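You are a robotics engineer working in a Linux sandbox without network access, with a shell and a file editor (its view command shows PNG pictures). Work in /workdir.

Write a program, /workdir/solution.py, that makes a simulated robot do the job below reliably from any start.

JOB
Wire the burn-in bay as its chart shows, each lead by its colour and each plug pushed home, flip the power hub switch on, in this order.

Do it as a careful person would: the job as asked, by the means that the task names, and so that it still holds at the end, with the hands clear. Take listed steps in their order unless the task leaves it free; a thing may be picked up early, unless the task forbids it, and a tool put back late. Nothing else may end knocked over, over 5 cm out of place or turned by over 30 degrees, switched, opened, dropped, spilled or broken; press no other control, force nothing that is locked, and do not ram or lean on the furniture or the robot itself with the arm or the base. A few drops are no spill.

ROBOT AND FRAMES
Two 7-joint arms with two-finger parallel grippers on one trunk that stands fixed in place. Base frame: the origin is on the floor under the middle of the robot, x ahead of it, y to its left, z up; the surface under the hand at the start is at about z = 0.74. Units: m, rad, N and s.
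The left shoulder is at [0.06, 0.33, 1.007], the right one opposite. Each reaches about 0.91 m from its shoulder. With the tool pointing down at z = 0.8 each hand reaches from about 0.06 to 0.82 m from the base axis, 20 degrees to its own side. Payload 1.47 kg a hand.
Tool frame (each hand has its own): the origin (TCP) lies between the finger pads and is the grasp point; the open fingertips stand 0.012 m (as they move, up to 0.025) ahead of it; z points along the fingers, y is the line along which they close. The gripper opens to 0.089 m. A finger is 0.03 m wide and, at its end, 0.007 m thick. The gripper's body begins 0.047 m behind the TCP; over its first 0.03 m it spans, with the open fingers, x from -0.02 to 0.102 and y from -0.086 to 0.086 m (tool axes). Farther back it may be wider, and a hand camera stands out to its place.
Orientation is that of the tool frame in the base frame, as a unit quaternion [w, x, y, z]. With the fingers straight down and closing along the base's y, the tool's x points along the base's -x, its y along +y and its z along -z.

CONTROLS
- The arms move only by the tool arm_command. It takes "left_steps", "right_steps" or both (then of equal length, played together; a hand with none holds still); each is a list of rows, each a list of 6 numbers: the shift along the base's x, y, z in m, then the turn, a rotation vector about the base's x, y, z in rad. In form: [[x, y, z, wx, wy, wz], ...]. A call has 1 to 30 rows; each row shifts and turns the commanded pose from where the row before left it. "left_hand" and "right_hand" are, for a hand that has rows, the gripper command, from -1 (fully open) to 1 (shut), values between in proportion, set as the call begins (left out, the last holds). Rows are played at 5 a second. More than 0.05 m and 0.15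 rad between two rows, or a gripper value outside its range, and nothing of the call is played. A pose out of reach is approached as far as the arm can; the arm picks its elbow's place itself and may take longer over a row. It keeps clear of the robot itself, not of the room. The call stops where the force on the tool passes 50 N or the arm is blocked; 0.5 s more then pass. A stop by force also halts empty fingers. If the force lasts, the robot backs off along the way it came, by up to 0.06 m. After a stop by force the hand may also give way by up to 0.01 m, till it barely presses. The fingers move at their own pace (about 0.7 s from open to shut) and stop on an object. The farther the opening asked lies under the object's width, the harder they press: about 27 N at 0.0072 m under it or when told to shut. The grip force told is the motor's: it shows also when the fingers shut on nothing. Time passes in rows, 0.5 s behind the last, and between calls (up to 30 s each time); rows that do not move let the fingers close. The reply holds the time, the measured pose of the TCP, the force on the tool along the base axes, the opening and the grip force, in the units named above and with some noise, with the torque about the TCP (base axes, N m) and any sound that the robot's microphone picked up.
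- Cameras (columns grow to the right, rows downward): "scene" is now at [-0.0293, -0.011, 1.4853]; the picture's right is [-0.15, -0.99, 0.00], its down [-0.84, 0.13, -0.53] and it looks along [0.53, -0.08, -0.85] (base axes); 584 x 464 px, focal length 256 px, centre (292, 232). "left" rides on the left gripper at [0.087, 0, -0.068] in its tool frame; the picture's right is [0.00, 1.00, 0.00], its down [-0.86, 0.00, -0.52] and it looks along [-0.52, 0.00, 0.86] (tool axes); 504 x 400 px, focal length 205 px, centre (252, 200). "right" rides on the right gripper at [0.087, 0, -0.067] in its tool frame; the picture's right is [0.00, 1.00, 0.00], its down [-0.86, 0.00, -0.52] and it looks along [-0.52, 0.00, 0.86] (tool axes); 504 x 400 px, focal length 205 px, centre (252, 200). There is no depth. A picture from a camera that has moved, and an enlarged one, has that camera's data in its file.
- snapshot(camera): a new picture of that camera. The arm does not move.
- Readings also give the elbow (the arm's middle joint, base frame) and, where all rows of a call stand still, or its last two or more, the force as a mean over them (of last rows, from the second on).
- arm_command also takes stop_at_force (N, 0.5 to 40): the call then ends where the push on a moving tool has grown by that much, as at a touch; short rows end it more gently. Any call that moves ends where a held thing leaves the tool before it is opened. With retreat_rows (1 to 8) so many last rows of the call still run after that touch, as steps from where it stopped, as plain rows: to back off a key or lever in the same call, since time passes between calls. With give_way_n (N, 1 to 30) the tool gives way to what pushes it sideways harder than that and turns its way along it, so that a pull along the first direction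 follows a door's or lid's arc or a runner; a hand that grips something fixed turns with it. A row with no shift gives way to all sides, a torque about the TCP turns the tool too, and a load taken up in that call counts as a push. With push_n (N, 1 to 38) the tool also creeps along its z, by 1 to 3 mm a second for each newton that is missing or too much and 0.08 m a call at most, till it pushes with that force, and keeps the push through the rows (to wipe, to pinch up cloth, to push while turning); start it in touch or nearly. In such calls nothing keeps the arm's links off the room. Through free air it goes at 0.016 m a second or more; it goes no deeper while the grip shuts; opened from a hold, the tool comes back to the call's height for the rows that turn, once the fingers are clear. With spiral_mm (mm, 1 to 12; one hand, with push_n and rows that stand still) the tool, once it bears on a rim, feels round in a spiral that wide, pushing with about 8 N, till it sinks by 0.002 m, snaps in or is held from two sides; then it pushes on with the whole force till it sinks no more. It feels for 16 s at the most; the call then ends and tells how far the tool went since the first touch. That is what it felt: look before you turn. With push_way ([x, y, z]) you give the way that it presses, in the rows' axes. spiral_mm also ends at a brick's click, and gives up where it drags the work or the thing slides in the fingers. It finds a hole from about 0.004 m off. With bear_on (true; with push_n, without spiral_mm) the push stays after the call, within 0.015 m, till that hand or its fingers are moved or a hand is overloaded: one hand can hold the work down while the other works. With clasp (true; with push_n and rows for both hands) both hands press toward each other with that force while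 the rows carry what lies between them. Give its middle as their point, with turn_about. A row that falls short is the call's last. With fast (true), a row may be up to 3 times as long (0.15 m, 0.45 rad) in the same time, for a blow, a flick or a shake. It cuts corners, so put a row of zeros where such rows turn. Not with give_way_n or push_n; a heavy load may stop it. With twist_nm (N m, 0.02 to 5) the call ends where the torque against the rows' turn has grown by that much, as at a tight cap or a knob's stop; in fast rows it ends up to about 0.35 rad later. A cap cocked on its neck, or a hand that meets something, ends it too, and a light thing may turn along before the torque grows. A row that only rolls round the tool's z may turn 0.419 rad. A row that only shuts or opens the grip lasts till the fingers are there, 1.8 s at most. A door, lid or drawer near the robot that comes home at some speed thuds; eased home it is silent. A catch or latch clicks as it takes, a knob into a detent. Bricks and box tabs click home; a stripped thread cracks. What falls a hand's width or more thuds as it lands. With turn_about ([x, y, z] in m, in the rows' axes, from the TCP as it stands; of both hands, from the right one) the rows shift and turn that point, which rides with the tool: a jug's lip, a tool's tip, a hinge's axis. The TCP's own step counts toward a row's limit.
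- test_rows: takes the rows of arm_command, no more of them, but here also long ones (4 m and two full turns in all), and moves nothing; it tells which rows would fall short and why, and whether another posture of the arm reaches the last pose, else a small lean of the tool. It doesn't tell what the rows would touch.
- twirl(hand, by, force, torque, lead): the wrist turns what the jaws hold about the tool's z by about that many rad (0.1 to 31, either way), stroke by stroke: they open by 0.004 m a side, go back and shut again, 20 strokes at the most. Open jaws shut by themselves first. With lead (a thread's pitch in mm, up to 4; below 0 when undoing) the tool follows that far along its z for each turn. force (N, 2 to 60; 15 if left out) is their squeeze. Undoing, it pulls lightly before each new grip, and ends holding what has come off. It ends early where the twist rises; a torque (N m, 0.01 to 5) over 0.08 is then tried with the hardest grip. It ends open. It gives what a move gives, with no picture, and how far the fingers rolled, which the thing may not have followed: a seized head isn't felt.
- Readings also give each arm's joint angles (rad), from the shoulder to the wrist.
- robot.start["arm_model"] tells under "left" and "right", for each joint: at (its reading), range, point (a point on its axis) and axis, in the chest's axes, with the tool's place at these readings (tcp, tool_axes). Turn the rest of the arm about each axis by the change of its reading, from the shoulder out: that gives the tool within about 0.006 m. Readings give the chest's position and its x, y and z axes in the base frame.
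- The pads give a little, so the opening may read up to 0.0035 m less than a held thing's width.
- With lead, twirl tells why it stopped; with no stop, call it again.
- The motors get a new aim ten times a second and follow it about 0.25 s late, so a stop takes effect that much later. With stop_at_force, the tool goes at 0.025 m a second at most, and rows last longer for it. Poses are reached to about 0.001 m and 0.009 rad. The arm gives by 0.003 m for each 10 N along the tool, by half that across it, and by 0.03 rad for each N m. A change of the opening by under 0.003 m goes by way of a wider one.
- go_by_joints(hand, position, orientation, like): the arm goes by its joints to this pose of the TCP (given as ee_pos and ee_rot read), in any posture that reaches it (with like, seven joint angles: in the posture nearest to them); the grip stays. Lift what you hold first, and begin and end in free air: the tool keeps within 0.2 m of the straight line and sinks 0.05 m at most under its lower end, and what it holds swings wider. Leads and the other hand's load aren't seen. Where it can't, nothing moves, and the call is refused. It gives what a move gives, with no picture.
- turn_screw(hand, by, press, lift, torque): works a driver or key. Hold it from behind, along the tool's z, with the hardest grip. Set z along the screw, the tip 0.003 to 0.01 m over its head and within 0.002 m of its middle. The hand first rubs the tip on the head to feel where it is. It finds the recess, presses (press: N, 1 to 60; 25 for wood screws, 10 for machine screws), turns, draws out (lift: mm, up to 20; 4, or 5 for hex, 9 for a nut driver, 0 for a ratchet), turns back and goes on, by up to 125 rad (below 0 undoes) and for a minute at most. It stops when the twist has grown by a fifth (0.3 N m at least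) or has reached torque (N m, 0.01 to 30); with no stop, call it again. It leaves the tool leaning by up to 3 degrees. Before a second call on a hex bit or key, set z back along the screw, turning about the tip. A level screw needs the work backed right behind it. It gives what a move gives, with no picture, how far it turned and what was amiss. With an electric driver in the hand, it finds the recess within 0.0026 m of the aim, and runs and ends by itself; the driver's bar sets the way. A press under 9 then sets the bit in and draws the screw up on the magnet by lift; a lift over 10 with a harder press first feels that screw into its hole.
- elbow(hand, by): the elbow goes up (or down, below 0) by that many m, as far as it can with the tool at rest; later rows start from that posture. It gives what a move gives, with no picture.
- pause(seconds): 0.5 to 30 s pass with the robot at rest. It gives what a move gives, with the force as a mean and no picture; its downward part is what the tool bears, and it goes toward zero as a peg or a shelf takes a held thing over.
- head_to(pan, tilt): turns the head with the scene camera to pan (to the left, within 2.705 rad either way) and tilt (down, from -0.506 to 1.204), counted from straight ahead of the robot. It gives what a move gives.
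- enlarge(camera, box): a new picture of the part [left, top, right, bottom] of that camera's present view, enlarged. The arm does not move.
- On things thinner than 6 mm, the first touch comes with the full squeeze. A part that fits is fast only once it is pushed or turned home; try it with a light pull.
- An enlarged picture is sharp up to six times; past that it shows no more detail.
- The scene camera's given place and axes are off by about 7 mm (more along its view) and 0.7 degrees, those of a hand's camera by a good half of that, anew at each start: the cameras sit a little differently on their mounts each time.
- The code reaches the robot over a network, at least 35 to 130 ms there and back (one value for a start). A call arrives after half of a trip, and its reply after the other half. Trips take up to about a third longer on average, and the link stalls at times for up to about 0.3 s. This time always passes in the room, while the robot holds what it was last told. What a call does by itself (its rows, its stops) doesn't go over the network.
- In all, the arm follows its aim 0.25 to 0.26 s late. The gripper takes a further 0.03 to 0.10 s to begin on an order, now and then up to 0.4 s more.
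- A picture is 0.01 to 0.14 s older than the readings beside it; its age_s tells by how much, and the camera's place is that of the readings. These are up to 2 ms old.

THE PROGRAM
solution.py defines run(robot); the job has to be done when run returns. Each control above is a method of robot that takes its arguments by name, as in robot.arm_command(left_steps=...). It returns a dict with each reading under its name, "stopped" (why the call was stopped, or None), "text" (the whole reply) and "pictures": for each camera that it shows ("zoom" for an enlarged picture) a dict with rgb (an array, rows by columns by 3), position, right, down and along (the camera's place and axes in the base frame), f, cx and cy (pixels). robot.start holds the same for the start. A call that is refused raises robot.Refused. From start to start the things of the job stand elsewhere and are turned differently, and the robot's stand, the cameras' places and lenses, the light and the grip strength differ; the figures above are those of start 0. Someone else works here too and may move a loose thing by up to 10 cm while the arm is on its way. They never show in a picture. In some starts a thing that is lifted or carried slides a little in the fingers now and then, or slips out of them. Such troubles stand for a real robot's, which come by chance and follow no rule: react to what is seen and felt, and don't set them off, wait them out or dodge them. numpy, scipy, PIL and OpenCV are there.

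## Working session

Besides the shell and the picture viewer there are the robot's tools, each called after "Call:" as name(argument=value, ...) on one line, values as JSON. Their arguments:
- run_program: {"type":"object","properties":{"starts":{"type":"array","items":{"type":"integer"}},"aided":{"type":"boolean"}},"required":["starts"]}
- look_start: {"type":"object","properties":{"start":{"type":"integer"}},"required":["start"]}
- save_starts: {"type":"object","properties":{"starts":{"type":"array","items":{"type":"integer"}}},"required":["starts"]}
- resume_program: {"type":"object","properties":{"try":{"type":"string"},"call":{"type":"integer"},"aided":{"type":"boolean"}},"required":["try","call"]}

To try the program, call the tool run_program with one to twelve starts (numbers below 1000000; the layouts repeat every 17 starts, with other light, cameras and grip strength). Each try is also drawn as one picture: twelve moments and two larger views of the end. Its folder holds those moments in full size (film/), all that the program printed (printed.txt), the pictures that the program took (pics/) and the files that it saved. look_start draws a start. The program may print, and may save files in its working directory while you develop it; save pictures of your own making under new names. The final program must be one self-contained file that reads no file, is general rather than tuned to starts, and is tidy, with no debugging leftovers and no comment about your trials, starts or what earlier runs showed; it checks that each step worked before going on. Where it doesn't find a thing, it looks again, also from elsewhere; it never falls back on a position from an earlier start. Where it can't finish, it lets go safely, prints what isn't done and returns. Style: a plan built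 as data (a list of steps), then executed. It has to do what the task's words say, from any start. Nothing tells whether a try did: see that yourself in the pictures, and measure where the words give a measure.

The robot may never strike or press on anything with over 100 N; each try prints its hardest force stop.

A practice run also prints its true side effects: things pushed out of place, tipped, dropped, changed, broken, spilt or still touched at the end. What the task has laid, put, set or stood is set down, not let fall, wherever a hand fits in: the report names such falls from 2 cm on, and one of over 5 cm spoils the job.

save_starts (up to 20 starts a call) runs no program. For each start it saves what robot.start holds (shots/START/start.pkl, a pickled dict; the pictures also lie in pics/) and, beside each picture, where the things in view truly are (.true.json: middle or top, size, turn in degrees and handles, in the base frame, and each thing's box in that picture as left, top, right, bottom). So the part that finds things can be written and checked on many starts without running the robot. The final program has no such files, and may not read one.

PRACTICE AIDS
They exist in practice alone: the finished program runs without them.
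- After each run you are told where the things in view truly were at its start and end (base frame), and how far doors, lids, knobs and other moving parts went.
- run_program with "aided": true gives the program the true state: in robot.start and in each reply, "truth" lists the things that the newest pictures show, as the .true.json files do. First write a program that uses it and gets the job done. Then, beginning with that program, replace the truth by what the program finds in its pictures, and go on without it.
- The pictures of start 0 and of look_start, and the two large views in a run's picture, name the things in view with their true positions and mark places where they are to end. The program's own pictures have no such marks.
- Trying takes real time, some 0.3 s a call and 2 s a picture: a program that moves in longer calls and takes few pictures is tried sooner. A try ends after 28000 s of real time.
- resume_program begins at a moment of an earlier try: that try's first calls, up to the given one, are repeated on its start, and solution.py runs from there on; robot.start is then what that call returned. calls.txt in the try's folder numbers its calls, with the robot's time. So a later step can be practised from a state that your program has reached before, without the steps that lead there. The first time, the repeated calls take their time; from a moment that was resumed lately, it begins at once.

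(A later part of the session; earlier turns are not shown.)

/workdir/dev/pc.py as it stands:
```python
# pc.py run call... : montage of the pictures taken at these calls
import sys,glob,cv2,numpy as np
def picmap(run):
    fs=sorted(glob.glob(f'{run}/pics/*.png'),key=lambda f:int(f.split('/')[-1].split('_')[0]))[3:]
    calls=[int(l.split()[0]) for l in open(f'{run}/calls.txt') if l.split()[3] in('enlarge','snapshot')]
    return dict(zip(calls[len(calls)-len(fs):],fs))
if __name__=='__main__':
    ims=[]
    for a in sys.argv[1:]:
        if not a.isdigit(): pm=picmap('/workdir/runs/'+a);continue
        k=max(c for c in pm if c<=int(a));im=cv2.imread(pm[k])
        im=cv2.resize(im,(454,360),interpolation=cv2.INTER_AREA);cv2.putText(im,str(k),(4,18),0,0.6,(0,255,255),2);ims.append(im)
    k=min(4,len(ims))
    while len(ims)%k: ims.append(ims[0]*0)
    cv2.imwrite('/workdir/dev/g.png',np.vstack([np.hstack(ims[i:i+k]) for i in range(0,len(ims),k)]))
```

Call:
run_program(starts=[103,105,106,107,109,110,112,114,117,126,131,148], aided=true)

```text
start 103: the program ran to its end; ended at 664 s after 327 calls; force stops 0; side effects: none; picture: runs/033_start103/film.png
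truly, at the start (base frame, m): purple usb lead middle [0.462, 0.147, 0.742]; purple plug middle [0.461, 0.05, 0.744], turned -168.0 degrees; purple plug middle [0.5, 0.059, 0.744], turned -168.0 degrees; yellow network lead middle [0.372, -0.003, 0.743]; yellow plug middle [0.353, -0.119, 0.746], turned -179.0 degrees; yellow plug middle [0.393, -0.118, 0.746], turned -179.0 degrees; green network lead middle [0.44, -0.333, 0.743]; green plug middle [0.442, -0.186, 0.746], turned -6.0 degrees; green plug middle [0.48, -0.191, 0.746], turned -8.0 degrees; red power lead middle [0.351, 0.092, 0.744]; red plug middle [0.295, -0.035, 0.746], turned 165.0 degrees; red plug middle [0.336, -0.039, 0.747], turned 162.0 degrees; orange power lead middle [0.396, -0.331, 0.744]; orange plug middle [0.358, -0.216, 0.746], turned 10.0 degrees; orange plug middle [0.391, -0.222, 0.746], turned 15.0 degrees; power hub switch middle [0.647, -0.172, 0.813], slid to 0.0 (shut 0.0, open 0.016)
truly, at the end (base frame, m): purple usb lead middle [0.488, 0.182, 0.764]; purple plug middle [0.58, 0.151, 0.779], turned -90.0 degrees; purple plug middle [0.581, 0.212, 0.778], turned -90.0 degrees; yellow network lead middle [0.469, 0.069, 0.76]; yellow plug middle [0.582, 0.022, 0.778], turned -90.0 degrees; yellow plug middle [0.582, 0.114, 0.778], turned -90.0 degrees; green network lead middle [0.482, -0.221, 0.761]; green plug middle [0.582, -0.05, 0.778], turned -89.0 degrees; green plug middle [0.582, -0.314, 0.778], turned -90.0 degrees; red power lead middle [0.457, -0.032, 0.758]; red plug middle [0.581, -0.142, 0.778], turned -90.0 degrees; red plug middle [0.581, 0.077, 0.778], turned -90.0 degrees; orange power lead middle [0.47, -0.28, 0.763]; orange plug middle [0.58, -0.218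, 0.779], turned -90.0 degrees; orange plug middle [0.58, -0.351, 0.778], turned -91.0 degrees; power hub switch middle [0.647, -0.188, 0.813], slid to 0.016 (shut 0.0, open 0.016)
truly, parts that move: power hub switch slides from 0 (shut) to 16 (open) mm: 0 at the start, 0 to 16 on the way, 16 at the end
The bay is wired and the power hub is on.

start 105: the program ran to its end; ended at 789 s after 400 calls; force stops 0; side effects: none; picture: runs/033_start105/film.png
truly, at the start (base frame, m): purple usb lead middle [0.463, 0.024, 0.742]; purple plug middle [0.46, -0.072, 0.744], turned -170.0 degrees; purple plug middle [0.499, -0.065, 0.744], turned -170.0 degrees; yellow network lead middle [0.348, 0.09, 0.745]; yellow plug middle [0.356, -0.028, 0.746], turned -160.0 degrees; yellow plug middle [0.426, -0.008, 0.746], turned -151.0 degrees; green network lead middle [0.414, -0.397, 0.742]; green plug middle [0.44, -0.261, 0.746], turned -2.0 degrees; green plug middle [0.48, -0.263, 0.746], turned -2.0 degrees; red power lead middle [0.338, 0.077, 0.744]; red plug middle [0.241, -0.02, 0.746], turned 145.0 degrees; red plug middle [0.279, -0.046, 0.746], turned 148.0 degrees; orange power lead middle [0.274, -0.31, 0.743]; orange plug middle [0.304, -0.197, 0.746], turned -25.0 degrees; orange plug middle [0.34, -0.214, 0.746], turned -25.0 degrees; power hub switch middle [0.597, -0.172, 0.813], slid to 0.0 (shut 0.0, open 0.016)
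truly, at the end (base frame, m): purple usb lead middle [0.438, 0.182, 0.762]; purple plug middle [0.53, 0.151, 0.778], turned -90.0 degrees; purple plug middle [0.53, 0.212, 0.778], turned -90.0 degrees; yellow network lead middle [0.424, 0.041, 0.761]; yellow plug middle [0.533, 0.022, 0.778], turned -90.0 degrees; yellow plug middle [0.532, 0.114, 0.778], turned -90.0 degrees; green network lead middle [0.403, -0.173, 0.755]; green plug middle [0.532, -0.05, 0.778], turned -90.0 degrees; green plug middle [0.532, -0.314, 0.778], turned -90.0 degrees; red power lead middle [0.427, -0.028, 0.764]; red plug middle [0.531, 0.077, 0.778], turned -90.0 degrees; red plug middle [0.531, -0.142, 0.778], turned -90.0 degrees; orange power lead middle [0.421, -0.286, 0.76]; orange plug middle [0.531, -0.218, 0.778], turned -90.0 degrees; orange plug middle [0.531, -0.351, 0.778], turned -90.0 degrees; power hub switch middle [0.597, -0.188, 0.813], slid to 0.016 (shut 0.0, open 0.016)
truly, parts that move: power hub switch slides from 0 (shut) to 16 (open) mm: 0 at the start, 0 to 16 on the way, 16 at the end
The bay is wired and the power hub is on.

start 106: the program ran to its end; ended at 840 s after 437 calls; force stops 0; side effects: none; picture: runs/033_start106/film.png
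truly, at the start (base frame, m): purple usb lead middle [0.513, 0.146, 0.743]; purple plug middle [0.471, 0.066, 0.744], turned 153.0 degrees; purple plug middle [0.507, 0.048, 0.744], turned 153.0 degrees; yellow network lead middle [0.397, 0.099, 0.743]; yellow plug middle [0.35, -0.009, 0.746], turned 167.0 degrees; yellow plug middle [0.389, -0.019, 0.746], turned 167.0 degrees; green network lead middle [0.409, -0.234, 0.743]; green plug middle [0.421, -0.1, 0.746], turned 11.0 degrees; green plug middle [0.46, -0.092, 0.746], turned 12.0 degrees; red power lead middle [0.237, 0.072, 0.743]; red plug middle [0.242, -0.063, 0.746], turned -170.0 degrees; red plug middle [0.281, -0.056, 0.746], turned -170.0 degrees; orange power lead middle [0.406, -0.328, 0.743]; orange plug middle [0.402, -0.212, 0.746], turned -8.0 degrees; orange plug middle [0.442, -0.218, 0.746], turned -8.0 degrees; power hub switch middle [0.597, -0.172, 0.813], slid to 0.0 (shut 0.0, open 0.016)
truly, at the end (base frame, m): purple usb lead middle [0.443, 0.162, 0.764]; purple plug middle [0.531, 0.151, 0.778], turned -90.0 degrees; purple plug middle [0.531, 0.212, 0.778], turned -90.0 degrees; yellow network lead middle [0.429, 0.075, 0.761]; yellow plug middle [0.532, 0.114, 0.778], turned -90.0 degrees; yellow plug middle [0.533, 0.022, 0.778], turned -90.0 degrees; green network lead middle [0.407, -0.164, 0.756]; green plug middle [0.532, -0.05, 0.778], turned -90.0 degrees; green plug middle [0.532, -0.314, 0.778], turned -90.0 degrees; red power lead middle [0.407, -0.032, 0.759]; red plug middle [0.531, -0.142, 0.778], turned -90.0 degrees; red plug middle [0.53, 0.077, 0.779], turned -90.0 degrees; orange power lead middle [0.421, -0.286, 0.761]; orange plug middle [0.531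, -0.218, 0.779], turned -90.0 degrees; orange plug middle [0.53, -0.351, 0.778], turned -90.0 degrees; power hub switch middle [0.597, -0.188, 0.813], slid to 0.016 (shut 0.0, open 0.016)
truly, parts that move: power hub switch slides from 0 (shut) to 16 (open) mm: 0 at the start, 0 to 16 on the way, 16 at the end
The bay is wired and the power hub is on.

start 107: the program ran to its end; ended at 776 s after 377 calls; force stops 0; side effects: none; picture: runs/033_start107/film.png
truly, at the start (base frame, m): purple usb lead middle [0.545, -0.058, 0.742]; purple plug middle [0.51, -0.148, 0.744], turned 170.0 degrees; purple plug middle [0.549, -0.154, 0.744], turned 170.0 degrees; yellow network lead middle [0.434, 0.061, 0.743]; yellow plug middle [0.365, -0.035, 0.746], turned 154.0 degrees; yellow plug middle [0.401, -0.052, 0.746], turned 154.0 degrees; green network lead middle [0.467, -0.361, 0.743]; green plug middle [0.505, -0.218, 0.746], turned -23.0 degrees; green plug middle [0.542, -0.234, 0.746], turned -23.0 degrees; red power lead middle [0.326, 0.022, 0.743]; red plug middle [0.305, -0.113, 0.746], turned 180.0 degrees; red plug middle [0.345, -0.113, 0.746], turned 180.0 degrees; orange power lead middle [0.366, -0.326, 0.743]; orange plug middle [0.302, -0.229, 0.746], turned 24.0 degrees; orange plug middle [0.338, -0.213, 0.746], turned 24.0 degrees; power hub switch middle [0.647, -0.222, 0.813], slid to 0.0 (shut 0.0, open 0.016)
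truly, at the end (base frame, m): purple usb lead middle [0.489, 0.133, 0.762]; purple plug middle [0.58, 0.101, 0.778], turned -90.0 degrees; purple plug middle [0.581, 0.162, 0.778], turned -90.0 degrees; yellow network lead middle [0.469, 0.018, 0.761]; yellow plug middle [0.582, -0.028, 0.778], turned -90.0 degrees; yellow plug middle [0.582, 0.064, 0.778], turned -90.0 degrees; green network lead middle [0.452, -0.233, 0.756]; green plug middle [0.582, -0.1, 0.778], turned -90.0 degrees; green plug middle [0.582, -0.364, 0.778], turned -90.0 degrees; red power lead middle [0.456, -0.081, 0.76]; red plug middle [0.581, -0.192, 0.778], turned -90.0 degrees; red plug middle [0.581, 0.027, 0.778], turned -89.0 degrees; orange power lead middle [0.47, -0.336, 0.761]; orange plug middle [0.581, -0.268, 0.778], turned -90.0 degrees; orange plug middle [0.581, -0.401, 0.779], turned -90.0 degrees; power hub switch middle [0.647, -0.238, 0.813], slid to 0.016 (shut 0.0, open 0.016)
truly, parts that move: power hub switch slides from 0 (shut) to 16 (open) mm: 0 at the start, 0 to 16 on the way, 16 at the end
The bay is wired and the power hub is on.

start 109: the program ran to its end; ended at 759 s after 387 calls; force stops 0; side effects: none; picture: runs/033_start109/film.png
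truly, at the start (base frame, m): purple usb lead middle [0.489, -0.002, 0.743]; purple plug middle [0.487, -0.082, 0.744], turned 168.0 degrees; purple plug middle [0.527, -0.091, 0.744], turned 168.0 degrees; yellow network lead middle [0.439, 0.066, 0.743]; yellow plug middle [0.41, -0.048, 0.746], turned 175.0 degrees; yellow plug middle [0.45, -0.051, 0.746], turned 175.0 degrees; green network lead middle [0.425, -0.313, 0.743]; green plug middle [0.494, -0.182, 0.746], turned -35.0 degrees; green plug middle [0.526, -0.206, 0.746], turned -35.0 degrees; red power lead middle [0.307, 0.096, 0.743]; red plug middle [0.254, -0.029, 0.746], turned 165.0 degrees; red plug middle [0.293, -0.039, 0.746], turned 165.0 degrees; orange power lead middle [0.262, -0.296, 0.743]; orange plug middle [0.296, -0.186, 0.746], turned -27.0 degrees; orange plug middle [0.332, -0.204, 0.746], turned -27.0 degrees; power hub switch middle [0.597, -0.172, 0.813], slid to 0.0 (shut 0.0, open 0.016)
truly, at the end (base frame, m): purple usb lead middle [0.456, 0.183, 0.762]; purple plug middle [0.53, 0.212, 0.778], turned -91.0 degrees; purple plug middle [0.53, 0.151, 0.778], turned -90.0 degrees; yellow network lead middle [0.431, 0.104, 0.76]; yellow plug middle [0.533, 0.022, 0.778], turned -90.0 degrees; yellow plug middle [0.533, 0.114, 0.778], turned -90.0 degrees; green network lead middle [0.425, -0.185, 0.761]; green plug middle [0.532, -0.05, 0.778], turned 90.0 degrees; green plug middle [0.532, -0.314, 0.778], turned 90.0 degrees; red power lead middle [0.407, -0.032, 0.76]; red plug middle [0.531, -0.142, 0.779], turned -90.0 degrees; red plug middle [0.531, 0.077, 0.778], turned -90.0 degrees; orange power lead middle [0.42, -0.286, 0.761]; orange plug middle [0.531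, -0.218, 0.779], turned -90.0 degrees; orange plug middle [0.53, -0.351, 0.779], turned -90.0 degrees; power hub switch middle [0.597, -0.188, 0.813], slid to 0.016 (shut 0.0, open 0.016)
truly, parts that move: power hub switch slides from 0 (shut) to 16 (open) mm: 0 at the start, 0 to 16 on the way, 16 at the end
The bay is wired and the power hub is on.

start 110: the program ran to its end; ended at 775 s after 401 calls; force stops 0; side effects: none; picture: runs/033_start110/film.png
truly, at the start (base frame, m): purple usb lead middle [0.582, 0.124, 0.742]; purple plug middle [0.521, 0.049, 0.744], turned 153.0 degrees; purple plug middle [0.556, 0.031, 0.744], turned 153.0 degrees; yellow network lead middle [0.505, 0.021, 0.743]; yellow plug middle [0.549, -0.054, 0.746], turned 178.0 degrees; yellow plug middle [0.589, -0.056, 0.746], turned 178.0 degrees; green network lead middle [0.605, -0.302, 0.742]; green plug middle [0.571, -0.168, 0.746], turned 23.0 degrees; green plug middle [0.608, -0.153, 0.746], turned 23.0 degrees; red power lead middle [0.374, 0.113, 0.743]; red plug middle [0.345, -0.02, 0.746], turned 176.0 degrees; red plug middle [0.385, -0.023, 0.746], turned 176.0 degrees; orange power lead middle [0.418, -0.224, 0.743]; orange plug middle [0.36, -0.123, 0.746], turned 20.0 degrees; orange plug middle [0.397, -0.109, 0.746], turned 20.0 degrees; power hub switch middle [0.697, -0.172, 0.813], slid to 0.0 (shut 0.0, open 0.016)
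truly, at the end (base frame, m): purple usb lead middle [0.608, 0.189, 0.764]; purple plug middle [0.63, 0.151, 0.779], turned -90.0 degrees; purple plug middle [0.63, 0.212, 0.778], turned -90.0 degrees; yellow network lead middle [0.532, 0.03, 0.761]; yellow plug middle [0.632, 0.022, 0.778], turned -90.0 degrees; yellow plug middle [0.632, 0.114, 0.778], turned -90.0 degrees; green network lead middle [0.503, -0.169, 0.755]; green plug middle [0.632, -0.05, 0.778], turned -90.0 degrees; green plug middle [0.632, -0.314, 0.778], turned -90.0 degrees; red power lead middle [0.507, -0.03, 0.759]; red plug middle [0.631, -0.142, 0.779], turned -90.0 degrees; red plug middle [0.631, 0.077, 0.778], turned -90.0 degrees; orange power lead middle [0.535, -0.286, 0.763]; orange plug middle [0.63, -0.351, 0.779], turned -90.0 degrees; orange plug middle [0.63, -0.218, 0.779], turned -91.0 degrees; power hub switch middle [0.697, -0.188, 0.813], slid to 0.016 (shut 0.0, open 0.016)
truly, parts that move: power hub switch slides from 0 (shut) to 16 (open) mm: 0 at the start, 0 to 16 on the way, 16 at the end
The bay is wired and the power hub is on.

start 112: the program ran to its end; ended at 666 s after 333 calls; force stops 0; side effects: none; picture: runs/033_start112/film.png
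truly, at the start (base frame, m): purple usb lead middle [0.497, 0.091, 0.742]; purple plug middle [0.477, -0.003, 0.744], turned -180.0 degrees; purple plug middle [0.517, -0.003, 0.744], turned 180.0 degrees; yellow network lead middle [0.301, 0.183, 0.744]; yellow plug middle [0.342, 0.069, 0.746], turned -148.0 degrees; yellow plug middle [0.377, 0.095, 0.746], turned -151.0 degrees; green network lead middle [0.384, -0.257, 0.743]; green plug middle [0.411, -0.112, 0.746], turned -18.0 degrees; green plug middle [0.449, -0.125, 0.746], turned -18.0 degrees; red power lead middle [0.332, 0.179, 0.743]; red plug middle [0.243, 0.083, 0.746], turned 148.0 degrees; red plug middle [0.277, 0.049, 0.746], turned 150.0 degrees; orange power lead middle [0.281, -0.347, 0.743]; orange plug middle [0.286, -0.231, 0.746], turned -12.0 degrees; orange plug middle [0.325, -0.239, 0.746], turned -12.0 degrees; power hub switch middle [0.597, -0.172, 0.813], slid to 0.0 (shut 0.0, open 0.016)
truly, at the end (base frame, m): purple usb lead middle [0.446, 0.186, 0.763]; purple plug middle [0.53, 0.212, 0.778], turned -90.0 degrees; purple plug middle [0.53, 0.151, 0.778], turned -90.0 degrees; yellow network lead middle [0.428, 0.035, 0.761]; yellow plug middle [0.532, 0.022, 0.778], turned -90.0 degrees; yellow plug middle [0.532, 0.114, 0.778], turned -89.0 degrees; green network lead middle [0.402, -0.184, 0.755]; green plug middle [0.532, -0.05, 0.778], turned -90.0 degrees; green plug middle [0.532, -0.314, 0.778], turned -90.0 degrees; red power lead middle [0.422, -0.019, 0.762]; red plug middle [0.531, 0.077, 0.778], turned -90.0 degrees; red plug middle [0.531, -0.142, 0.779], turned -90.0 degrees; orange power lead middle [0.42, -0.286, 0.761]; orange plug middle [0.531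, -0.218, 0.778], turned -90.0 degrees; orange plug middle [0.531, -0.351, 0.778], turned -90.0 degrees; power hub switch middle [0.597, -0.188, 0.813], slid to 0.016 (shut 0.0, open 0.016)
truly, parts that move: power hub switch slides from 0 (shut) to 16 (open) mm: 0 at the start, 0 to 16 on the way, 16 at the end
The bay is wired and the power hub is on.

start 114: the program ran to its end; ended at 770 s after 382 calls; force stops 0; side effects: none; picture: runs/033_start114/film.png
truly, at the start (base frame, m): purple usb lead middle [0.532, 0.099, 0.742]; purple plug middle [0.468, 0.027, 0.745], turned 150.0 degrees; purple plug middle [0.503, 0.007, 0.744], turned 150.0 degrees; yellow network lead middle [0.426, 0.037, 0.743]; yellow plug middle [0.449, -0.063, 0.746], turned 177.0 degrees; yellow plug middle [0.489, -0.065, 0.746], turned 177.0 degrees; green network lead middle [0.557, -0.367, 0.742]; green plug middle [0.538, -0.231, 0.746], turned 19.0 degrees; green plug middle [0.576, -0.218, 0.746], turned 19.0 degrees; red power lead middle [0.275, 0.161, 0.742]; red plug middle [0.295, 0.027, 0.746], turned -163.0 degrees; red plug middle [0.333, 0.038, 0.746], turned -163.0 degrees; orange power lead middle [0.378, -0.167, 0.743]; orange plug middle [0.296, -0.085, 0.746], turned 35.0 degrees; orange plug middle [0.329, -0.062, 0.746], turned 35.0 degrees; power hub switch middle [0.647, -0.172, 0.813], slid to 0.0 (shut 0.0, open 0.016)
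truly, at the end (base frame, m): purple usb lead middle [0.502, 0.213, 0.761]; purple plug middle [0.581, 0.151, 0.778], turned -90.0 degrees; purple plug middle [0.58, 0.212, 0.779], turned -90.0 degrees; yellow network lead middle [0.478, 0.039, 0.76]; yellow plug middle [0.583, 0.022, 0.778], turned -90.0 degrees; yellow plug middle [0.582, 0.114, 0.778], turned -90.0 degrees; green network lead middle [0.492, -0.219, 0.766]; green plug middle [0.582, -0.051, 0.778], turned -89.0 degrees; green plug middle [0.582, -0.314, 0.778], turned -90.0 degrees; red power lead middle [0.457, -0.033, 0.759]; red plug middle [0.581, -0.142, 0.779], turned -90.0 degrees; red plug middle [0.581, 0.077, 0.778], turned -90.0 degrees; orange power lead middle [0.545, -0.295, 0.758]; orange plug middle [0.58, -0.351, 0.779], turned -90.0 degrees; orange plug middle [0.58, -0.218, 0.779], turned -95.0 degrees; power hub switch middle [0.647, -0.188, 0.813], slid to 0.016 (shut 0.0, open 0.016)
truly, parts that move: power hub switch slides from 0 (shut) to 16 (open) mm: 0 at the start, 0 to 16 on the way, 16 at the end
The bay is wired and the power hub is on.

start 117: the program ran to its end; ended at 814 s after 406 calls; force stops 0; side effects: none; picture: runs/033_start117/film.png
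truly, at the start (base frame, m): purple usb lead middle [0.517, 0.179, 0.742]; purple plug middle [0.472, 0.103, 0.744], turned 146.0 degrees; purple plug middle [0.505, 0.08, 0.744], turned 146.0 degrees; yellow network lead middle [0.433, 0.089, 0.743]; yellow plug middle [0.385, -0.009, 0.746], turned 147.0 degrees; yellow plug middle [0.418, -0.031, 0.746], turned 147.0 degrees; green network lead middle [0.504, -0.369, 0.743]; green plug middle [0.491, -0.244, 0.746], turned 33.0 degrees; green plug middle [0.524, -0.223, 0.746], turned 33.0 degrees; red power lead middle [0.278, 0.19, 0.743]; red plug middle [0.254, 0.056, 0.746], turned 178.0 degrees; red plug middle [0.294, 0.055, 0.746], turned 178.0 degrees; orange power lead middle [0.296, -0.192, 0.743]; orange plug middle [0.256, -0.083, 0.746], turned 10.0 degrees; orange plug middle [0.296, -0.076, 0.746], turned 10.0 degrees; power hub switch middle [0.597, -0.172, 0.813], slid to 0.0 (shut 0.0, open 0.016)
truly, at the end (base frame, m): purple usb lead middle [0.443, 0.16, 0.765]; purple plug middle [0.53, 0.151, 0.779], turned -90.0 degrees; purple plug middle [0.531, 0.212, 0.778], turned -90.0 degrees; yellow network lead middle [0.429, 0.076, 0.76]; yellow plug middle [0.533, 0.114, 0.778], turned -90.0 degrees; yellow plug middle [0.532, 0.022, 0.778], turned -90.0 degrees; green network lead middle [0.432, -0.182, 0.758]; green plug middle [0.532, -0.314, 0.778], turned -90.0 degrees; green plug middle [0.532, -0.05, 0.778], turned -90.0 degrees; red power lead middle [0.407, -0.031, 0.759]; red plug middle [0.531, -0.142, 0.778], turned -90.0 degrees; red plug middle [0.53, 0.077, 0.779], turned -90.0 degrees; orange power lead middle [0.42, -0.286, 0.761]; orange plug middle [0.531, -0.218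, 0.778], turned -90.0 degrees; orange plug middle [0.53, -0.351, 0.778], turned -90.0 degrees; power hub switch middle [0.597, -0.188, 0.813], slid to 0.016 (shut 0.0, open 0.016)
truly, parts that move: power hub switch slides from 0 (shut) to 16 (open) mm: 0 at the start, 0 to 16 on the way, 16 at the end
The bay is wired and the power hub is on.

start 126: the program ran to its end; ended at 862 s after 459 calls; force stops 0; side effects: none; picture: runs/033_start126/film.png
truly, at the start (base frame, m): purple usb lead middle [0.489, -0.002, 0.743]; purple plug middle [0.487, -0.082, 0.744], turned 168.0 degrees; purple plug middle [0.527, -0.091, 0.744], turned 168.0 degrees; yellow network lead middle [0.439, 0.066, 0.743]; yellow plug middle [0.41, -0.048, 0.746], turned 175.0 degrees; yellow plug middle [0.45, -0.051, 0.746], turned 175.0 degrees; green network lead middle [0.425, -0.313, 0.743]; green plug middle [0.494, -0.182, 0.746], turned -35.0 degrees; green plug middle [0.526, -0.206, 0.746], turned -35.0 degrees; red power lead middle [0.307, 0.096, 0.743]; red plug middle [0.254, -0.029, 0.746], turned 165.0 degrees; red plug middle [0.293, -0.039, 0.746], turned 165.0 degrees; orange power lead middle [0.262, -0.296, 0.743]; orange plug middle [0.296, -0.186, 0.746], turned -27.0 degrees; orange plug middle [0.332, -0.204, 0.746], turned -27.0 degrees; power hub switch middle [0.597, -0.172, 0.813], slid to 0.0 (shut 0.0, open 0.016)
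truly, at the end (base frame, m): purple usb lead middle [0.455, 0.182, 0.762]; purple plug middle [0.53, 0.212, 0.778], turned -90.0 degrees; purple plug middle [0.53, 0.151, 0.778], turned -90.0 degrees; yellow network lead middle [0.431, 0.103, 0.76]; yellow plug middle [0.532, 0.022, 0.778], turned -90.0 degrees; yellow plug middle [0.532, 0.114, 0.778], turned -90.0 degrees; green network lead middle [0.402, -0.183, 0.758]; green plug middle [0.532, -0.314, 0.778], turned 90.0 degrees; green plug middle [0.532, -0.05, 0.778], turned 90.0 degrees; red power lead middle [0.406, -0.032, 0.76]; red plug middle [0.531, -0.142, 0.778], turned -90.0 degrees; red plug middle [0.531, 0.077, 0.778], turned -90.0 degrees; orange power lead middle [0.421, -0.285, 0.76]; orange plug middle [0.531, -0.218, 0.778], turned -90.0 degrees; orange plug middle [0.531, -0.351, 0.778], turned -90.0 degrees; power hub switch middle [0.597, -0.188, 0.813], slid to 0.016 (shut 0.0, open 0.016)
truly, parts that move: power hub switch slides from 0 (shut) to 16 (open) mm: 0 at the start, 0 to 16 on the way, 16 at the end
The bay is wired and the power hub is on.

start 131: the program ran to its end; ended at 722 s after 371 calls; force stops 0; side effects: none; picture: runs/033_start131/film.png
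truly, at the start (base frame, m): purple usb lead middle [0.532, 0.099, 0.742]; purple plug middle [0.468, 0.027, 0.745], turned 151.0 degrees; purple plug middle [0.503, 0.008, 0.744], turned 150.0 degrees; yellow network lead middle [0.426, 0.037, 0.743]; yellow plug middle [0.449, -0.063, 0.746], turned 177.0 degrees; yellow plug middle [0.489, -0.065, 0.746], turned 177.0 degrees; green network lead middle [0.558, -0.367, 0.742]; green plug middle [0.538, -0.231, 0.746], turned 19.0 degrees; green plug middle [0.576, -0.218, 0.746], turned 19.0 degrees; red power lead middle [0.275, 0.161, 0.742]; red plug middle [0.295, 0.027, 0.746], turned -163.0 degrees; red plug middle [0.333, 0.038, 0.746], turned -163.0 degrees; orange power lead middle [0.378, -0.167, 0.743]; orange plug middle [0.296, -0.085, 0.746], turned 35.0 degrees; orange plug middle [0.329, -0.062, 0.746], turned 35.0 degrees; power hub switch middle [0.647, -0.172, 0.813], slid to 0.0 (shut 0.0, open 0.016)
truly, at the end (base frame, m): purple usb lead middle [0.554, 0.21, 0.762]; purple plug middle [0.58, 0.151, 0.778], turned -90.0 degrees; purple plug middle [0.58, 0.212, 0.778], turned -90.0 degrees; yellow network lead middle [0.478, 0.039, 0.761]; yellow plug middle [0.582, 0.022, 0.778], turned -90.0 degrees; yellow plug middle [0.582, 0.114, 0.778], turned -90.0 degrees; green network lead middle [0.476, -0.186, 0.759]; green plug middle [0.583, -0.314, 0.778], turned -90.0 degrees; green plug middle [0.582, -0.05, 0.778], turned -90.0 degrees; red power lead middle [0.457, -0.031, 0.759]; red plug middle [0.581, -0.142, 0.779], turned -90.0 degrees; red plug middle [0.581, 0.077, 0.778], turned -90.0 degrees; orange power lead middle [0.471, -0.29, 0.759]; orange plug middle [0.581,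 -0.218, 0.778], turned -90.0 degrees; orange plug middle [0.581, -0.351, 0.778], turned -90.0 degrees; power hub switch middle [0.647, -0.188, 0.813], slid to 0.016 (shut 0.0, open 0.016)
truly, parts that move: power hub switch slides from 0 (shut) to 16 (open) mm: 0 at the start, 0 to 16 on the way, 16 at the end
The bay is wired and the power hub is on.

start 148: the program ran to its end; ended at 2808 s after 1456 calls; force stops 1, the hardest at 50 N; side effects: none; picture: runs/033_start148/film.png
truly, at the start (base frame, m): purple usb lead middle [0.532, 0.099, 0.742]; purple plug middle [0.468, 0.027, 0.745], turned 150.0 degrees; purple plug middle [0.503, 0.007, 0.744], turned 150.0 degrees; yellow network lead middle [0.426, 0.037, 0.743]; yellow plug middle [0.449, -0.063, 0.746], turned 177.0 degrees; yellow plug middle [0.489, -0.065, 0.746], turned 177.0 degrees; green network lead middle [0.557, -0.367, 0.742]; green plug middle [0.538, -0.231, 0.746], turned 19.0 degrees; green plug middle [0.576, -0.218, 0.746], turned 19.0 degrees; red power lead middle [0.275, 0.161, 0.742]; red plug middle [0.295, 0.027, 0.746], turned -163.0 degrees; red plug middle [0.333, 0.038, 0.746], turned -163.0 degrees; orange power lead middle [0.378, -0.167, 0.743]; orange plug middle [0.296, -0.085, 0.746], turned 35.0 degrees; orange plug middle [0.329, -0.062, 0.746], turned 35.0 degrees; power hub switch middle [0.647, -0.172, 0.813], slid to 0.0 (shut 0.0, open 0.016)
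truly, at the end (base frame, m): purple usb lead middle [0.563, 0.176, 0.767]; purple plug middle [0.58, 0.151, 0.779], turned 90.0 degrees; purple plug middle [0.58, 0.212, 0.778], turned -92.0 degrees; yellow network lead middle [0.475, 0.046, 0.765]; yellow plug middle [0.583, 0.022, 0.778], turned -90.0 degrees; yellow plug middle [0.581, 0.115, 0.779], turned -93.0 degrees; green network lead middle [0.491, -0.186, 0.762]; green plug middle [0.582, -0.05, 0.778], turned 90.0 degrees; green plug middle [0.582, -0.314, 0.778], turned 90.0 degrees; red power lead middle [0.457, -0.032, 0.759]; red plug middle [0.58, -0.142, 0.779], turned -90.0 degrees; red plug middle [0.581, 0.077, 0.779], turned -90.0 degrees; orange power lead middle [0.47, -0.286, 0.762]; orange plug middle [0.58, -0.218, 0.779], turned -89.0 degrees; orange plug middle [0.58, -0.351, 0.779], turned -90.0 degrees; power hub switch middle [0.647, -0.188, 0.813], slid to 0.016 (shut 0.0, open 0.016)
truly, parts that move: power hub switch slides from 0 (shut) to 16 (open) mm: 0 at the start, 0 to 16 on the way, 16 at the end
The bay is wired and the power hub is on.
```

```bash
cd /workdir; grep -c "" runs/033_start148/trace.txt; grep -v "travel\|spare\|  true\| home \[\|stop 16 \| hold \| touch \| seen " runs/033_start148/trace.txt | cut -c1-125 | sed -n 7,175p
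```

```text
504
[49 139s] purple 3 [-0.099  0.176 -0.033] -119.9557 drive dock USB left 0
[56 147s] grasped 0.0157 [ 18.681   0.    -22.624]
[65 174s] pushed [ 1.8   -0.592  0.976] True
[75 185s] purple 3 [-0.145  0.21  -0.033] -99.9557 black computer USB left 0
[82 193s] grasped 0.0092 [ 18.525  -0.    -24.494]
[87 204s] PRINT purple lead: the plug is lost or lies on its side
[88 206s] stop 4 stopped in row 9 (left hand): the force on the tool changed by as much as was asked; the c
[95 216s] purple 3 [-0.128  0.316 -0.033] -89.9557 black computer USB left 0
[102 225s] grasped 0.0089 [ 18.894  -0.    -22.427]
[107 233s] PRINT purple lead: the plug is lost or lies on its side
[115 246s] purple 3 [-0.133  0.325 -0.033] -94.9557 black computer USB left 1
[115 246s] tow 0.13 True [-0.054  0.347 -0.036] -29.0699 left [-0.1    0.35  -0.036] -29.0699
[122 255s] pinch 0.003 [0.542 0.168 0.766] 0.0 -80.5084
[134 284s] purple 4 [-0.183  0.384 -0.033] -159.9557 black computer USB left 0
[141 293s] grasped 0.0088 [ 18.547  -0.    -22.454]
[146 304s] PRINT purple lead: the plug is lost or lies on its side
[147 307s] stop 4 stopped in row 9 (left hand): the force on the tool changed by as much as was asked; the c
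[154 317s] purple 3 [-0.11   0.313 -0.033] -89.9557 black computer USB left 0
[161 324s] grasped 0.0093 [ 18.871   0.    -22.608]
[166 334s] PRINT purple lead: the plug is lost or lies on its side
[167 338s] stop 4 stopped in row 9 (left hand): the force on the tool changed by as much as was asked; the c
[174 349s] purple 4 [-0.106  0.31  -0.033] -84.9557 black computer USB left 1
[174 350s] tow 0.122 True [-0.051  0.324 -0.036] -20.5032 left [-0.1    0.32  -0.036] -20.5032
[181 359s] pinch 0.0034 [0.544 0.145 0.766] 0.0 -81.9953
[193 387s] purple 4 [-0.174  0.326 -0.033] -124.9557 black computer USB left 0
[200 398s] grasped 0.0091 [ 18.587  -0.    -22.459]
[205 410s] PRINT purple lead: the plug is lost or lies on its side
[213 428s] purple 3 [-0.098  0.316 -0.033] -84.9557 black computer USB left 2
[220 439s] grasped 0.009 [ 18.17    0.    -22.583]
[225 451s] PRINT purple lead: the plug is lost or lies on its side
[226 455s] stop 4 stopped in row 9 (left hand): the force on the tool changed by as much as was asked; the c
[233 470s] purple 4 [-0.106  0.318 -0.033] -84.9557 black computer USB left 3
[233 470s] tow 0.082 True [-0.083  0.355 -0.036] -64.4322 left [-0.12   0.38  -0.036] -64.4322
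[240 481s] pinch 0.0028 [0.511 0.174 0.766] 0.0 -84.4874
[252 508s] purple 4 [-0.158  0.344 -0.033] -114.9557 black computer USB left 0
[259 518s] grasped 0.0093 [ 18.749  -0.    -22.345]
[264 530s] PRINT purple lead: the plug is lost or lies on its side
[265 534s] stop 4 stopped in row 9 (left hand): the force on the tool changed by as much as was asked; the c
[272 545s] purple 3 [-0.099  0.312 -0.033] -79.9557 black computer USB left 4
[279 556s] grasped 0.0093 [ 18.982  -0.    -22.555]
[284 567s] PRINT purple lead: the plug is lost or lies on its side
[285 570s] stop 4 stopped in row 9 (left hand): the force on the tool changed by as much as was asked; the c
[292 582s] purple 3 [-0.102  0.312 -0.033] -79.9557 black computer USB left 5
[292 583s] tow 0.094 True [-0.076  0.341 -0.036] -57.5286 left [-0.12   0.32  -0.036] -57.5286
[299 593s] pinch 0.0034 [0.518 0.161 0.766] 0.0 -85.7171
[311 625s] purple 3 [-0.148  0.293 -0.033] -84.9557 black computer USB left 0
[318 638s] grasped 0.0088 [ 18.954   0.    -23.374]
[323 649s] PRINT purple lead: the plug is lost or lies on its side
[324 653s] stop 4 stopped in row 9 (left hand): the force on the tool changed by as much as was asked; the c
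[331 664s] purple 4 [-0.037  0.408 -0.033] 135.0443 black computer USB left 0
[332 668s] purple 3 [ 0.004  0.364 -0.033] -44.9557 black computer USB left 0
[332 668s] PRINT purple lead: black computer USB is still empty
[333 671s] yellow 4 [-0.105  0.104 -0.032] -89.9557 black computer NET left 0
[340 680s] grasped 0.0153 [ 18.35  -0.   -20.5 ]
[349 712s] pushed [ 0.214 -0.847  3.117] True
[359 726s] yellow 4 [-0.149  0.124 -0.032] -94.9557 network switch 1 left 0
[366 737s] grasped 0.0152 [ 18.477   0.    -21.367]
[375 771s] pushed [ 0.947 -0.1    1.429] True
[385 785s] green 3 [-0.057 -0.041 -0.032] 105.0443 white computer NET right 0
[385 785s] tow 0.226 False [-0.02  -0.256 -0.036] 76.3965 right [-0.26   0.02  -0.036] 76.3965
[392 797s] pinch 0.0026 [ 0.577 -0.436  0.766] 0.0 -76.2012
[404 837s] stop 4 stopped in row 2 (right hand): the force on the tool changed by as much as was asked; the 
[411 850s] green 3 [-0.037  0.076 -0.032] 10.0443 white computer NET right 0
[417 860s] stop 5 stopped in row 4 (right hand): the force on the tool changed by as much as was asked; the 
[418 862s] stop 5 stopped in row 5 (right hand): the force on the tool changed by as much as was asked; the 
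[418 862s] PRINT green lead: the fingers came down on something
[422 869s] green 3 [-0.079  0.09  -0.032] 45.0443 white computer NET right 0
[428 878s] stop 5 stopped in row 5 (right hand): the force on the tool changed by as much as was asked; the 
[429 879s] stop 5 stopped in row 4 (right hand): the force on the tool changed by as much as was asked; the 
[429 879s] PRINT green lead: the fingers came down on something
[433 885s] green 3 [-0.038  0.073 -0.032] 10.0443 white computer NET right 1
[433 885s] tow 0.174 False [-0.194 -0.001 -0.036] 37.7374 right [-0.22  -0.04  -0.036] 37.7374
[440 896s] pinch 0.003 [ 0.4   -0.181  0.767] 0.0 -82.6461
[445 908s] stop 4 stopped in row 2 (right hand): the force on the tool changed by as much as was asked; the 
[452 920s] green 4 [-0.074  0.055 -0.032] 20.0443 white computer NET right 0
[458 929s] stop 5 stopped in row 4 (right hand): the force on the tool changed by as much as was asked; the 
[459 931s] stop 5 stopped in row 4 (right hand): the force on the tool changed by as much as was asked; the 
[459 931s] PRINT green lead: the fingers came down on something
[463 937s] green 4 [-0.095  0.066 -0.032] 30.0443 white computer NET right 0
[466 941s] PRINT green lead: the hand cannot get at the plug
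[469 947s] green 4 [-0.073  0.055 -0.032] 20.0443 white computer NET right 1
[469 947s] tow 0.19 False [-0.233 -0.048 -0.036] 43.9175 right [-0.22  -0.1   -0.036] 43.9175
[476 957s] pinch 0.0039 [ 0.362 -0.229  0.766] 0.0 -78.6851
[489 982s] green 4 [-0.091  0.04  -0.032] 35.0443 white computer NET right 0
[492 990s] PRINT green lead: the hand cannot get at the plug
[495 996s] green 4 [-0.122  0.038 -0.032] 45.0443 white computer NET right 0
[501 1009s] stop 5 stopped in row 3 (right hand): the force on the tool changed by as much as was asked; the 
[502 1010s] stop 5 stopped in row 4 (right hand): the force on the tool changed by as much as was asked; the 
[502 1010s] PRINT green lead: the fingers came down on something
[506 1020s] green 4 [-0.091  0.04  -0.032] 35.0443 white computer NET right 1
[506 1020s] tow 0.178 False [-0.188 -0.095 -0.036] 79.9257 right [-0.22  -0.13  -0.036] 79.9257
[513 1033s] pinch 0.0032 [ 0.408 -0.275  0.767] 0.0 -77.6483
[525 1058s] green 4 [-0.111 -0.005 -0.032] 20.0443 white computer NET right 0
[531 1074s] stop 5 stopped in row 3 (right hand): the force on the tool changed by as much as was asked; the 
[532 1076s] stop 5 stopped in row 4 (right hand): the force on the tool changed by as much as was asked; the 
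[532 1076s] PRINT green lead: the fingers came down on something
[536 1084s] green 4 [-0.15  -0.    -0.032] 45.0443 white computer NET right 0
[542 1096s] stop 5 stopped in row 5 (right hand): the force on the tool changed by as much as was asked; the 
[543 1098s] stop 5 stopped in row 5 (right hand): the force on the tool changed by as much as was asked; the 
[543 1098s] PRINT green lead: the fingers came down on something
[547 1107s] green 4 [-0.109 -0.005 -0.032] 20.0443 white computer NET right 1
[547 1107s] tow 0.182 False [-0.25  -0.113 -0.036] 48.6922 right [-0.2   -0.16  -0.036] 48.6922
[554 1118s] pinch 0.0032 [ 0.346 -0.294  0.766] 0.0 -81.9931
[560 1133s] stop 4 stopped in row 2 (right hand): the force on the tool changed by as much as was asked; the 
[567 1146s] green 3 [-0.146  0.003 -0.032] 50.0443 white computer NET right 1
[567 1147s] tow 0.162 False [-0.214 -0.142 -0.036] 60.5487 right [-0.28  -0.25  -0.036] 60.5487
[574 1158s] pinch 0.0032 [ 0.382 -0.323  0.766] 0.0 -79.9791
[588 1190s] green 3 [-0.166 -0.117 -0.032] 25.0443 white computer NET right 0
[595 1202s] grasped 0.0151 [ 18.213  -0.    -22.892]
[604 1225s] pushed [-1.205  0.123 -2.104] True
[614 1237s] green 2 [-0.148 -0.001 -0.032] 50.0443 network switch 3 right 2
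[621 1247s] grasped 0.0155 [ 18.122  -0.    -23.175]
[630 1279s] pushed [0.436 0.79  0.176] True
[640 1294s] red 3 [-0.258  0.206 -0.032] -64.9557 black computer 12 V left 0
[647 1306s] grasped 0.0119 [ 18.218   0.    -21.027]
[656 1341s] pushed [ 1.348 -0.45   0.273] True
[666 1356s] red 1 [-0.309  0.168 -0.032] -104.9557 power hub A right 0
[673 1370s] grasped 0.0119 [ 18.577  -0.    -20.855]
[682 1407s] pushed [0.669 0.079 1.091] True
[692 1420s] orange 2 [-0.274  0.132 -0.032] 120.0443 white computer 12 V right 0
[699 1432s] grasped 0.012 [ 18.217   0.    -20.542]
[708 1473s] pushed [-0.025 -0.258  0.616] True
[718 1486s] orange 2 [-0.284  0.05  -0.032] 115.0443 power hub C right 0
[725 1497s] grasped 0.0117 [ 18.188   0.    -21.247]
[734 1533s] pushed [ 0.454 -0.361  0.272] True
[744 1545s] check drive dock USB [0.374 0.156 0.002] 0.6103 0.9772
[745 1546s] check black computer NET [ 0.558  0.325 -0.058] 0.2866 0.9739
[746 1547s] check network switch 1 [ 0.036 -0.019 -0.214] -0.0448 0.9879
[747 1548s] check white computer NET [ 0.235  0.082 -0.126] -0.3427 0.9852
[748 1549s] check network switch 3 [ 0.246  0.157 -0.499] -0.0341 0.9898
[749 1550s] check black computer 12 V [-0.032  0.203  0.   ] 0.3725 0.9826
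[750 1551s] check power hub A [-0.084  0.15  -0.043] 0.123 0.9859
[751 1552s] check white computer 12 V [-0.432  0.028  0.086] 1.1572 0.9736
[752 1553s] check power hub C [-0.077  0.026  0.094] 1.217 0.97
[753 1555s] purple 4 [-0.105  0.313 -0.033] -79.9557 black computer USB left 0
[760 1566s] grasped 0.0089 [ 18.536  -0.    -23.158]
[765 1576s] PRINT purple lead: the plug is lost or lies on its side
[766 1580s] stop 4 stopped in row 9 (left hand): the force on the tool changed by as much as was asked; the c
[773 1599s] purple 4 [-0.104  0.31  -0.033] -79.9557 black computer USB left 1
[773 1599s] tow 0.082 True [-0.085  0.352 -0.036] -56.089 left [-0.12   0.38  -0.036] -56.089
[780 1610s] pinch 0.0027 [0.509 0.171 0.766] 0.0 -85.3077
[792 1636s] purple 5 [-0.15   0.339 -0.033] -104.9557 black computer USB left 0
[799 1644s] grasped 0.0091 [ 18.2     0.    -22.962]
[804 1654s] PRINT purple lead: the plug is lost or lies on its side
[805 1657s] stop 4 stopped in row 9 (left hand): the force on the tool changed by as much as was asked; the c
[812 1667s] purple 4 [-0.102  0.31  -0.033] -74.9557 black computer USB left 2
[819 1676s] grasped 0.009 [ 18.787  -0.    -22.174]
[824 1686s] PRINT purple lead: the plug is lost or lies on its side
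[825 1689s] stop 4 stopped in row 9 (left hand): the force on the tool changed by as much as was asked; the c
[832 1700s] purple 4 [-0.105  0.313 -0.033] -79.9557 black computer USB left 3
[832 1700s] tow 0.118 True [-0.064  0.326 -0.036] -33.6399 left [-0.1    0.29  -0.036] -33.6399
[839 1708s] pinch 0.003 [0.532 0.147 0.767] 0.0 -82.1761
[851 1734s] purple 4 [-0.143  0.271 -0.033] -74.9557 black computer USB left 0
[858 1743s] grasped 0.0093 [ 18.261   0.    -22.314]
[863 1751s] PRINT purple lead: the plug is lost or lies on its side
[864 1755s] stop 4 stopped in row 9 (left hand): the force on the tool changed by as much as was asked; the c
[871 1766s] purple 3 [-0.114  0.31  -0.033] -94.9557 black computer USB left 4
[878 1776s] grasped 0.0165 [ 18.296  -0.    -22.631]
[887 1805s] pushed [-9.334 -4.537 -4.508] False
[891 1838s] pushed [-9.09   0.162 -4.455] False
[903 1864s] check black computer USB [-6.513  0.985 -0.053] 5.9195 0.0
[903 1864s] PRINT purple lead: the plug did not snap in
[904 1865s] purple 5 [-0.115  0.368 -0.033] 100.0443 black computer USB left 0
[915 1881s] grasped 0.0089 [ 18.101  -0.    -24.613]
[920 1890s] PRINT purple lead: the plug is lost or lies on its side
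[921 1894s] stop 4 stopped in row 10 (left hand): the force on the tool changed by as much as was asked; the 
[928 1904s] purple 3 [-0.091  0.316 -0.033] -34.9557 black computer USB left 4
[935 1914s] grasped 0.0085 [ 18.45    0.    -24.905]
[940 1920s] PRINT purple lead: the plug is lost or lies on its side
```

```bash
cd /workdir && grep "leant\|ELBOW\|STOPPED\|pop\|thud\|on its side" runs/033_*/trace.txt | cut -c1-170
```

```text
runs/033_start148/trace.txt:[87 204s] PRINT purple lead: the plug is lost or lies on its side
runs/033_start148/trace.txt:[107 233s] PRINT purple lead: the plug is lost or lies on its side
runs/033_start148/trace.txt:[146 304s] PRINT purple lead: the plug is lost or lies on its side
runs/033_start148/trace.txt:[166 334s] PRINT purple lead: the plug is lost or lies on its side
runs/033_start148/trace.txt:[205 410s] PRINT purple lead: the plug is lost or lies on its side
runs/033_start148/trace.txt:[225 451s] PRINT purple lead: the plug is lost or lies on its side
runs/033_start148/trace.txt:[264 530s] PRINT purple lead: the plug is lost or lies on its side
runs/033_start148/trace.txt:[284 567s] PRINT purple lead: the plug is lost or lies on its side
runs/033_start148/trace.txt:[323 649s] PRINT purple lead: the plug is lost or lies on its side
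runs/033_start148/trace.txt:[765 1576s] PRINT purple lead: the plug is lost or lies on its side
runs/033_start148/trace.txt:[804 1654s] PRINT purple lead: the plug is lost or lies on its side
runs/033_start148/trace.txt:[824 1686s] PRINT purple lead: the plug is lost or lies on its side
runs/033_start148/trace.txt:[863 1751s] PRINT purple lead: the plug is lost or lies on its side
runs/033_start148/trace.txt:[920 1890s] PRINT purple lead: the plug is lost or lies on its side
runs/033_start148/trace.txt:[940 1920s] PRINT purple lead: the plug is lost or lies on its side
runs/033_start148/trace.txt:[981 2010s] PRINT purple lead: the plug is lost or lies on its side
runs/033_start148/trace.txt:[1055 2147s] PRINT purple lead: the plug is lost or lies on its side
runs/033_start148/trace.txt:[1147 2287s] PRINT purple lead: the plug is lost or lies on its side
runs/033_start148/trace.txt:[1167 2321s] PRINT purple lead: the plug is lost or lies on its side
runs/033_start148/trace.txt:[1169 2327s] STOPPED arm_command stopped in row 1 (left hand): the force on the tool passed its limit at 50 N (the readings are from after the
runs/033_start148/trace.txt:[1210 2398s] PRINT purple lead: the plug is lost or lies on its side
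runs/033_start148/trace.txt:[1230 2433s] PRINT purple lead: the plug is lost or lies on its side
runs/033_start148/trace.txt:[1260 2486s] PRINT purple lead: the plug is lost or lies on its side
runs/033_start148/trace.txt:[1284 2526s] PRINT purple lead: the plug is lost or lies on its side
runs/033_start148/trace.txt:[1314 2576s] PRINT purple lead: the plug is lost or lies on its side
runs/033_start148/trace.txt:[1388 2680s] PRINT purple lead: the plug is lost or lies on its side
```

```bash
cd /workdir && grep -n -B14 -A4 "STOPPED" runs/033_start148/trace.txt | cut -c1-260; grep -v "travel\|spare\|  true\| home \[\|stop 16 \| hold \| touch \| seen " runs/033_start148/trace.txt | cut -c1-110 | tail -42 | head -26;  python dev/pc.py 033_start148 75 78 95 98 154 157 1157 1160
```

```text
387-[1124 2248s] PRINT purple lead: the cable is not where it was
388-[1127 2251s] purple 2 [-0.029  0.348 -0.033] 0.0443 black computer USB left 0
389-[1134 2259s]   true purple plug [0.479 0.142 0.748] -88 92 in hand [  -3.585   15.175 -112.06 ]
390-[1138 2264s]   true purple plug [0.479 0.142 0.748] -88 92 in hand [  -2.348  -12.888 -111.876]
391-[1138 2265s] seen [0.49  0.155 0.745] 5.8382 [0.027 0.029 0.   ] 0.0
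392-[1142 2278s] grasped 0.0103 [ 18.173   0.    -24.998]
393-[1147 2287s] PRINT purple lead: the plug is lost or lies on its side
394-[1148 2291s] stop 4 stopped in row 10 (left hand): the force on the tool changed by as much as was asked; the 
395-[1155 2301s] purple 3 [-0.095  0.344 -0.033] 35.0443 black computer USB left 2
396-[1158 2304s]   true purple plug [0.471 0.149 0.748] -151 90 in hand [ -13.405    4.39  -112.772]
397-[1158 2305s] seen [0.488 0.154 0.745] 15.9992 [0.027 0.029 0.   ] 0.0
398-[1162 2312s] grasped 0.0097 [ 17.951  -0.    -24.103]
399-[1167 2321s] PRINT purple lead: the plug is lost or lies on its side
400-[1168 2325s] stop 4 stopped in row 9 (left hand): the force on the tool changed by as much as was asked; the c
401:[1169 2327s] STOPPED arm_command stopped in row 1 (left hand): the force on the tool passed its limit at 50 N (the readings are from after the stop); the commanded pose is now the measured one
402-[1175 2335s] purple 3 [-0.068  0.343 -0.033] 20.0443 black computer USB left 3
403-[1175 2336s] tow 0.07 True [-0.138  0.32  -0.036] 19.0544 left [-0.18   0.35  -0.036] 19.0544
404-[1182 2345s] pinch 0.0033 [0.456 0.14  0.766] 0.0 -55.4253
405-[1194 2368s] purple 5 [-0.177  0.348 -0.033] -169.9557 black computer USB left 0
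[1324 2591s] check network switch 1 [ 0.03  -0.006 -0.216] -0.0595 0.9874
[1325 2592s] check white computer NET [ 0.231  0.07  -0.139] -0.3797 0.9846
[1326 2593s] check network switch 3 [ 0.239  0.15  -0.489] -0.0522 0.9897
[1327 2593s] check black computer 12 V [-0.011  0.208 -0.006] 0.4712 0.9825
[1328 2594s] check power hub A [-0.174  0.156 -0.018] 0.1564 0.9845
[1329 2595s] check white computer 12 V [-0.441  0.043  0.093] 1.2072 0.9735
[1330 2596s] check power hub C [-0.092  0.033  0.097] 1.2652 0.9694
[1331 2597s] purple 4 [-0.081  0.334 -0.033] 10.0443 black computer USB left 0
[1334 2601s] PRINT purple lead: the hand cannot get at the plug
[1337 2604s] purple 4 [-0.081  0.334 -0.033] 10.0443 black computer USB left 1
[1337 2604s] tow 0.15 False [-0.067  0.352 -0.036] 26.7945 left [-0.16   0.38  -0.036] 26.7945
[1340 2609s] PRINT purple lead: the cable is not where it was
[1343 2612s] purple 4 [-0.081  0.334 -0.033] 10.0443 black computer USB left 2
[1346 2616s] PRINT purple lead: the hand cannot get at the plug
[1349 2619s] purple 4 [-0.081  0.334 -0.033] 10.0443 black computer USB left 3
[1349 2619s] tow 0.066 True [-0.149  0.319 -0.036] 10.7724 left [-0.18   0.35  -0.036] 10.7724
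[1356 2629s] pinch 0.0029 [0.446 0.138 0.766] 0.0 -48.2547
[1368 2650s] purple 4 [-0.113  0.349 -0.033] 0.0443 black computer USB left 0
[1383 2670s] grasped 0.0093 [ 18.419   0.    -24.093]
[1388 2680s] PRINT purple lead: the plug is lost or lies on its side
[1389 2685s] stop 4 stopped in row 9 (left hand): the force on the tool changed by as much as was asked; the c
[1396 2696s] purple 4 [-0.073  0.33  -0.033] 0.0443 black computer USB left 4
[1403 2708s] grasped 0.0032 [ 18.59    0.    -24.914]
[1404 2710s] stop 4 stopped in row 1 (left hand): the force on the tool changed by as much as was asked; the c
[1411 2719s] purple 4 [-0.151  0.289 -0.033] -44.9557 black computer USB left 0
[1418 2730s] grasped 0.0162 [ 18.336   0.    -24.825]
```

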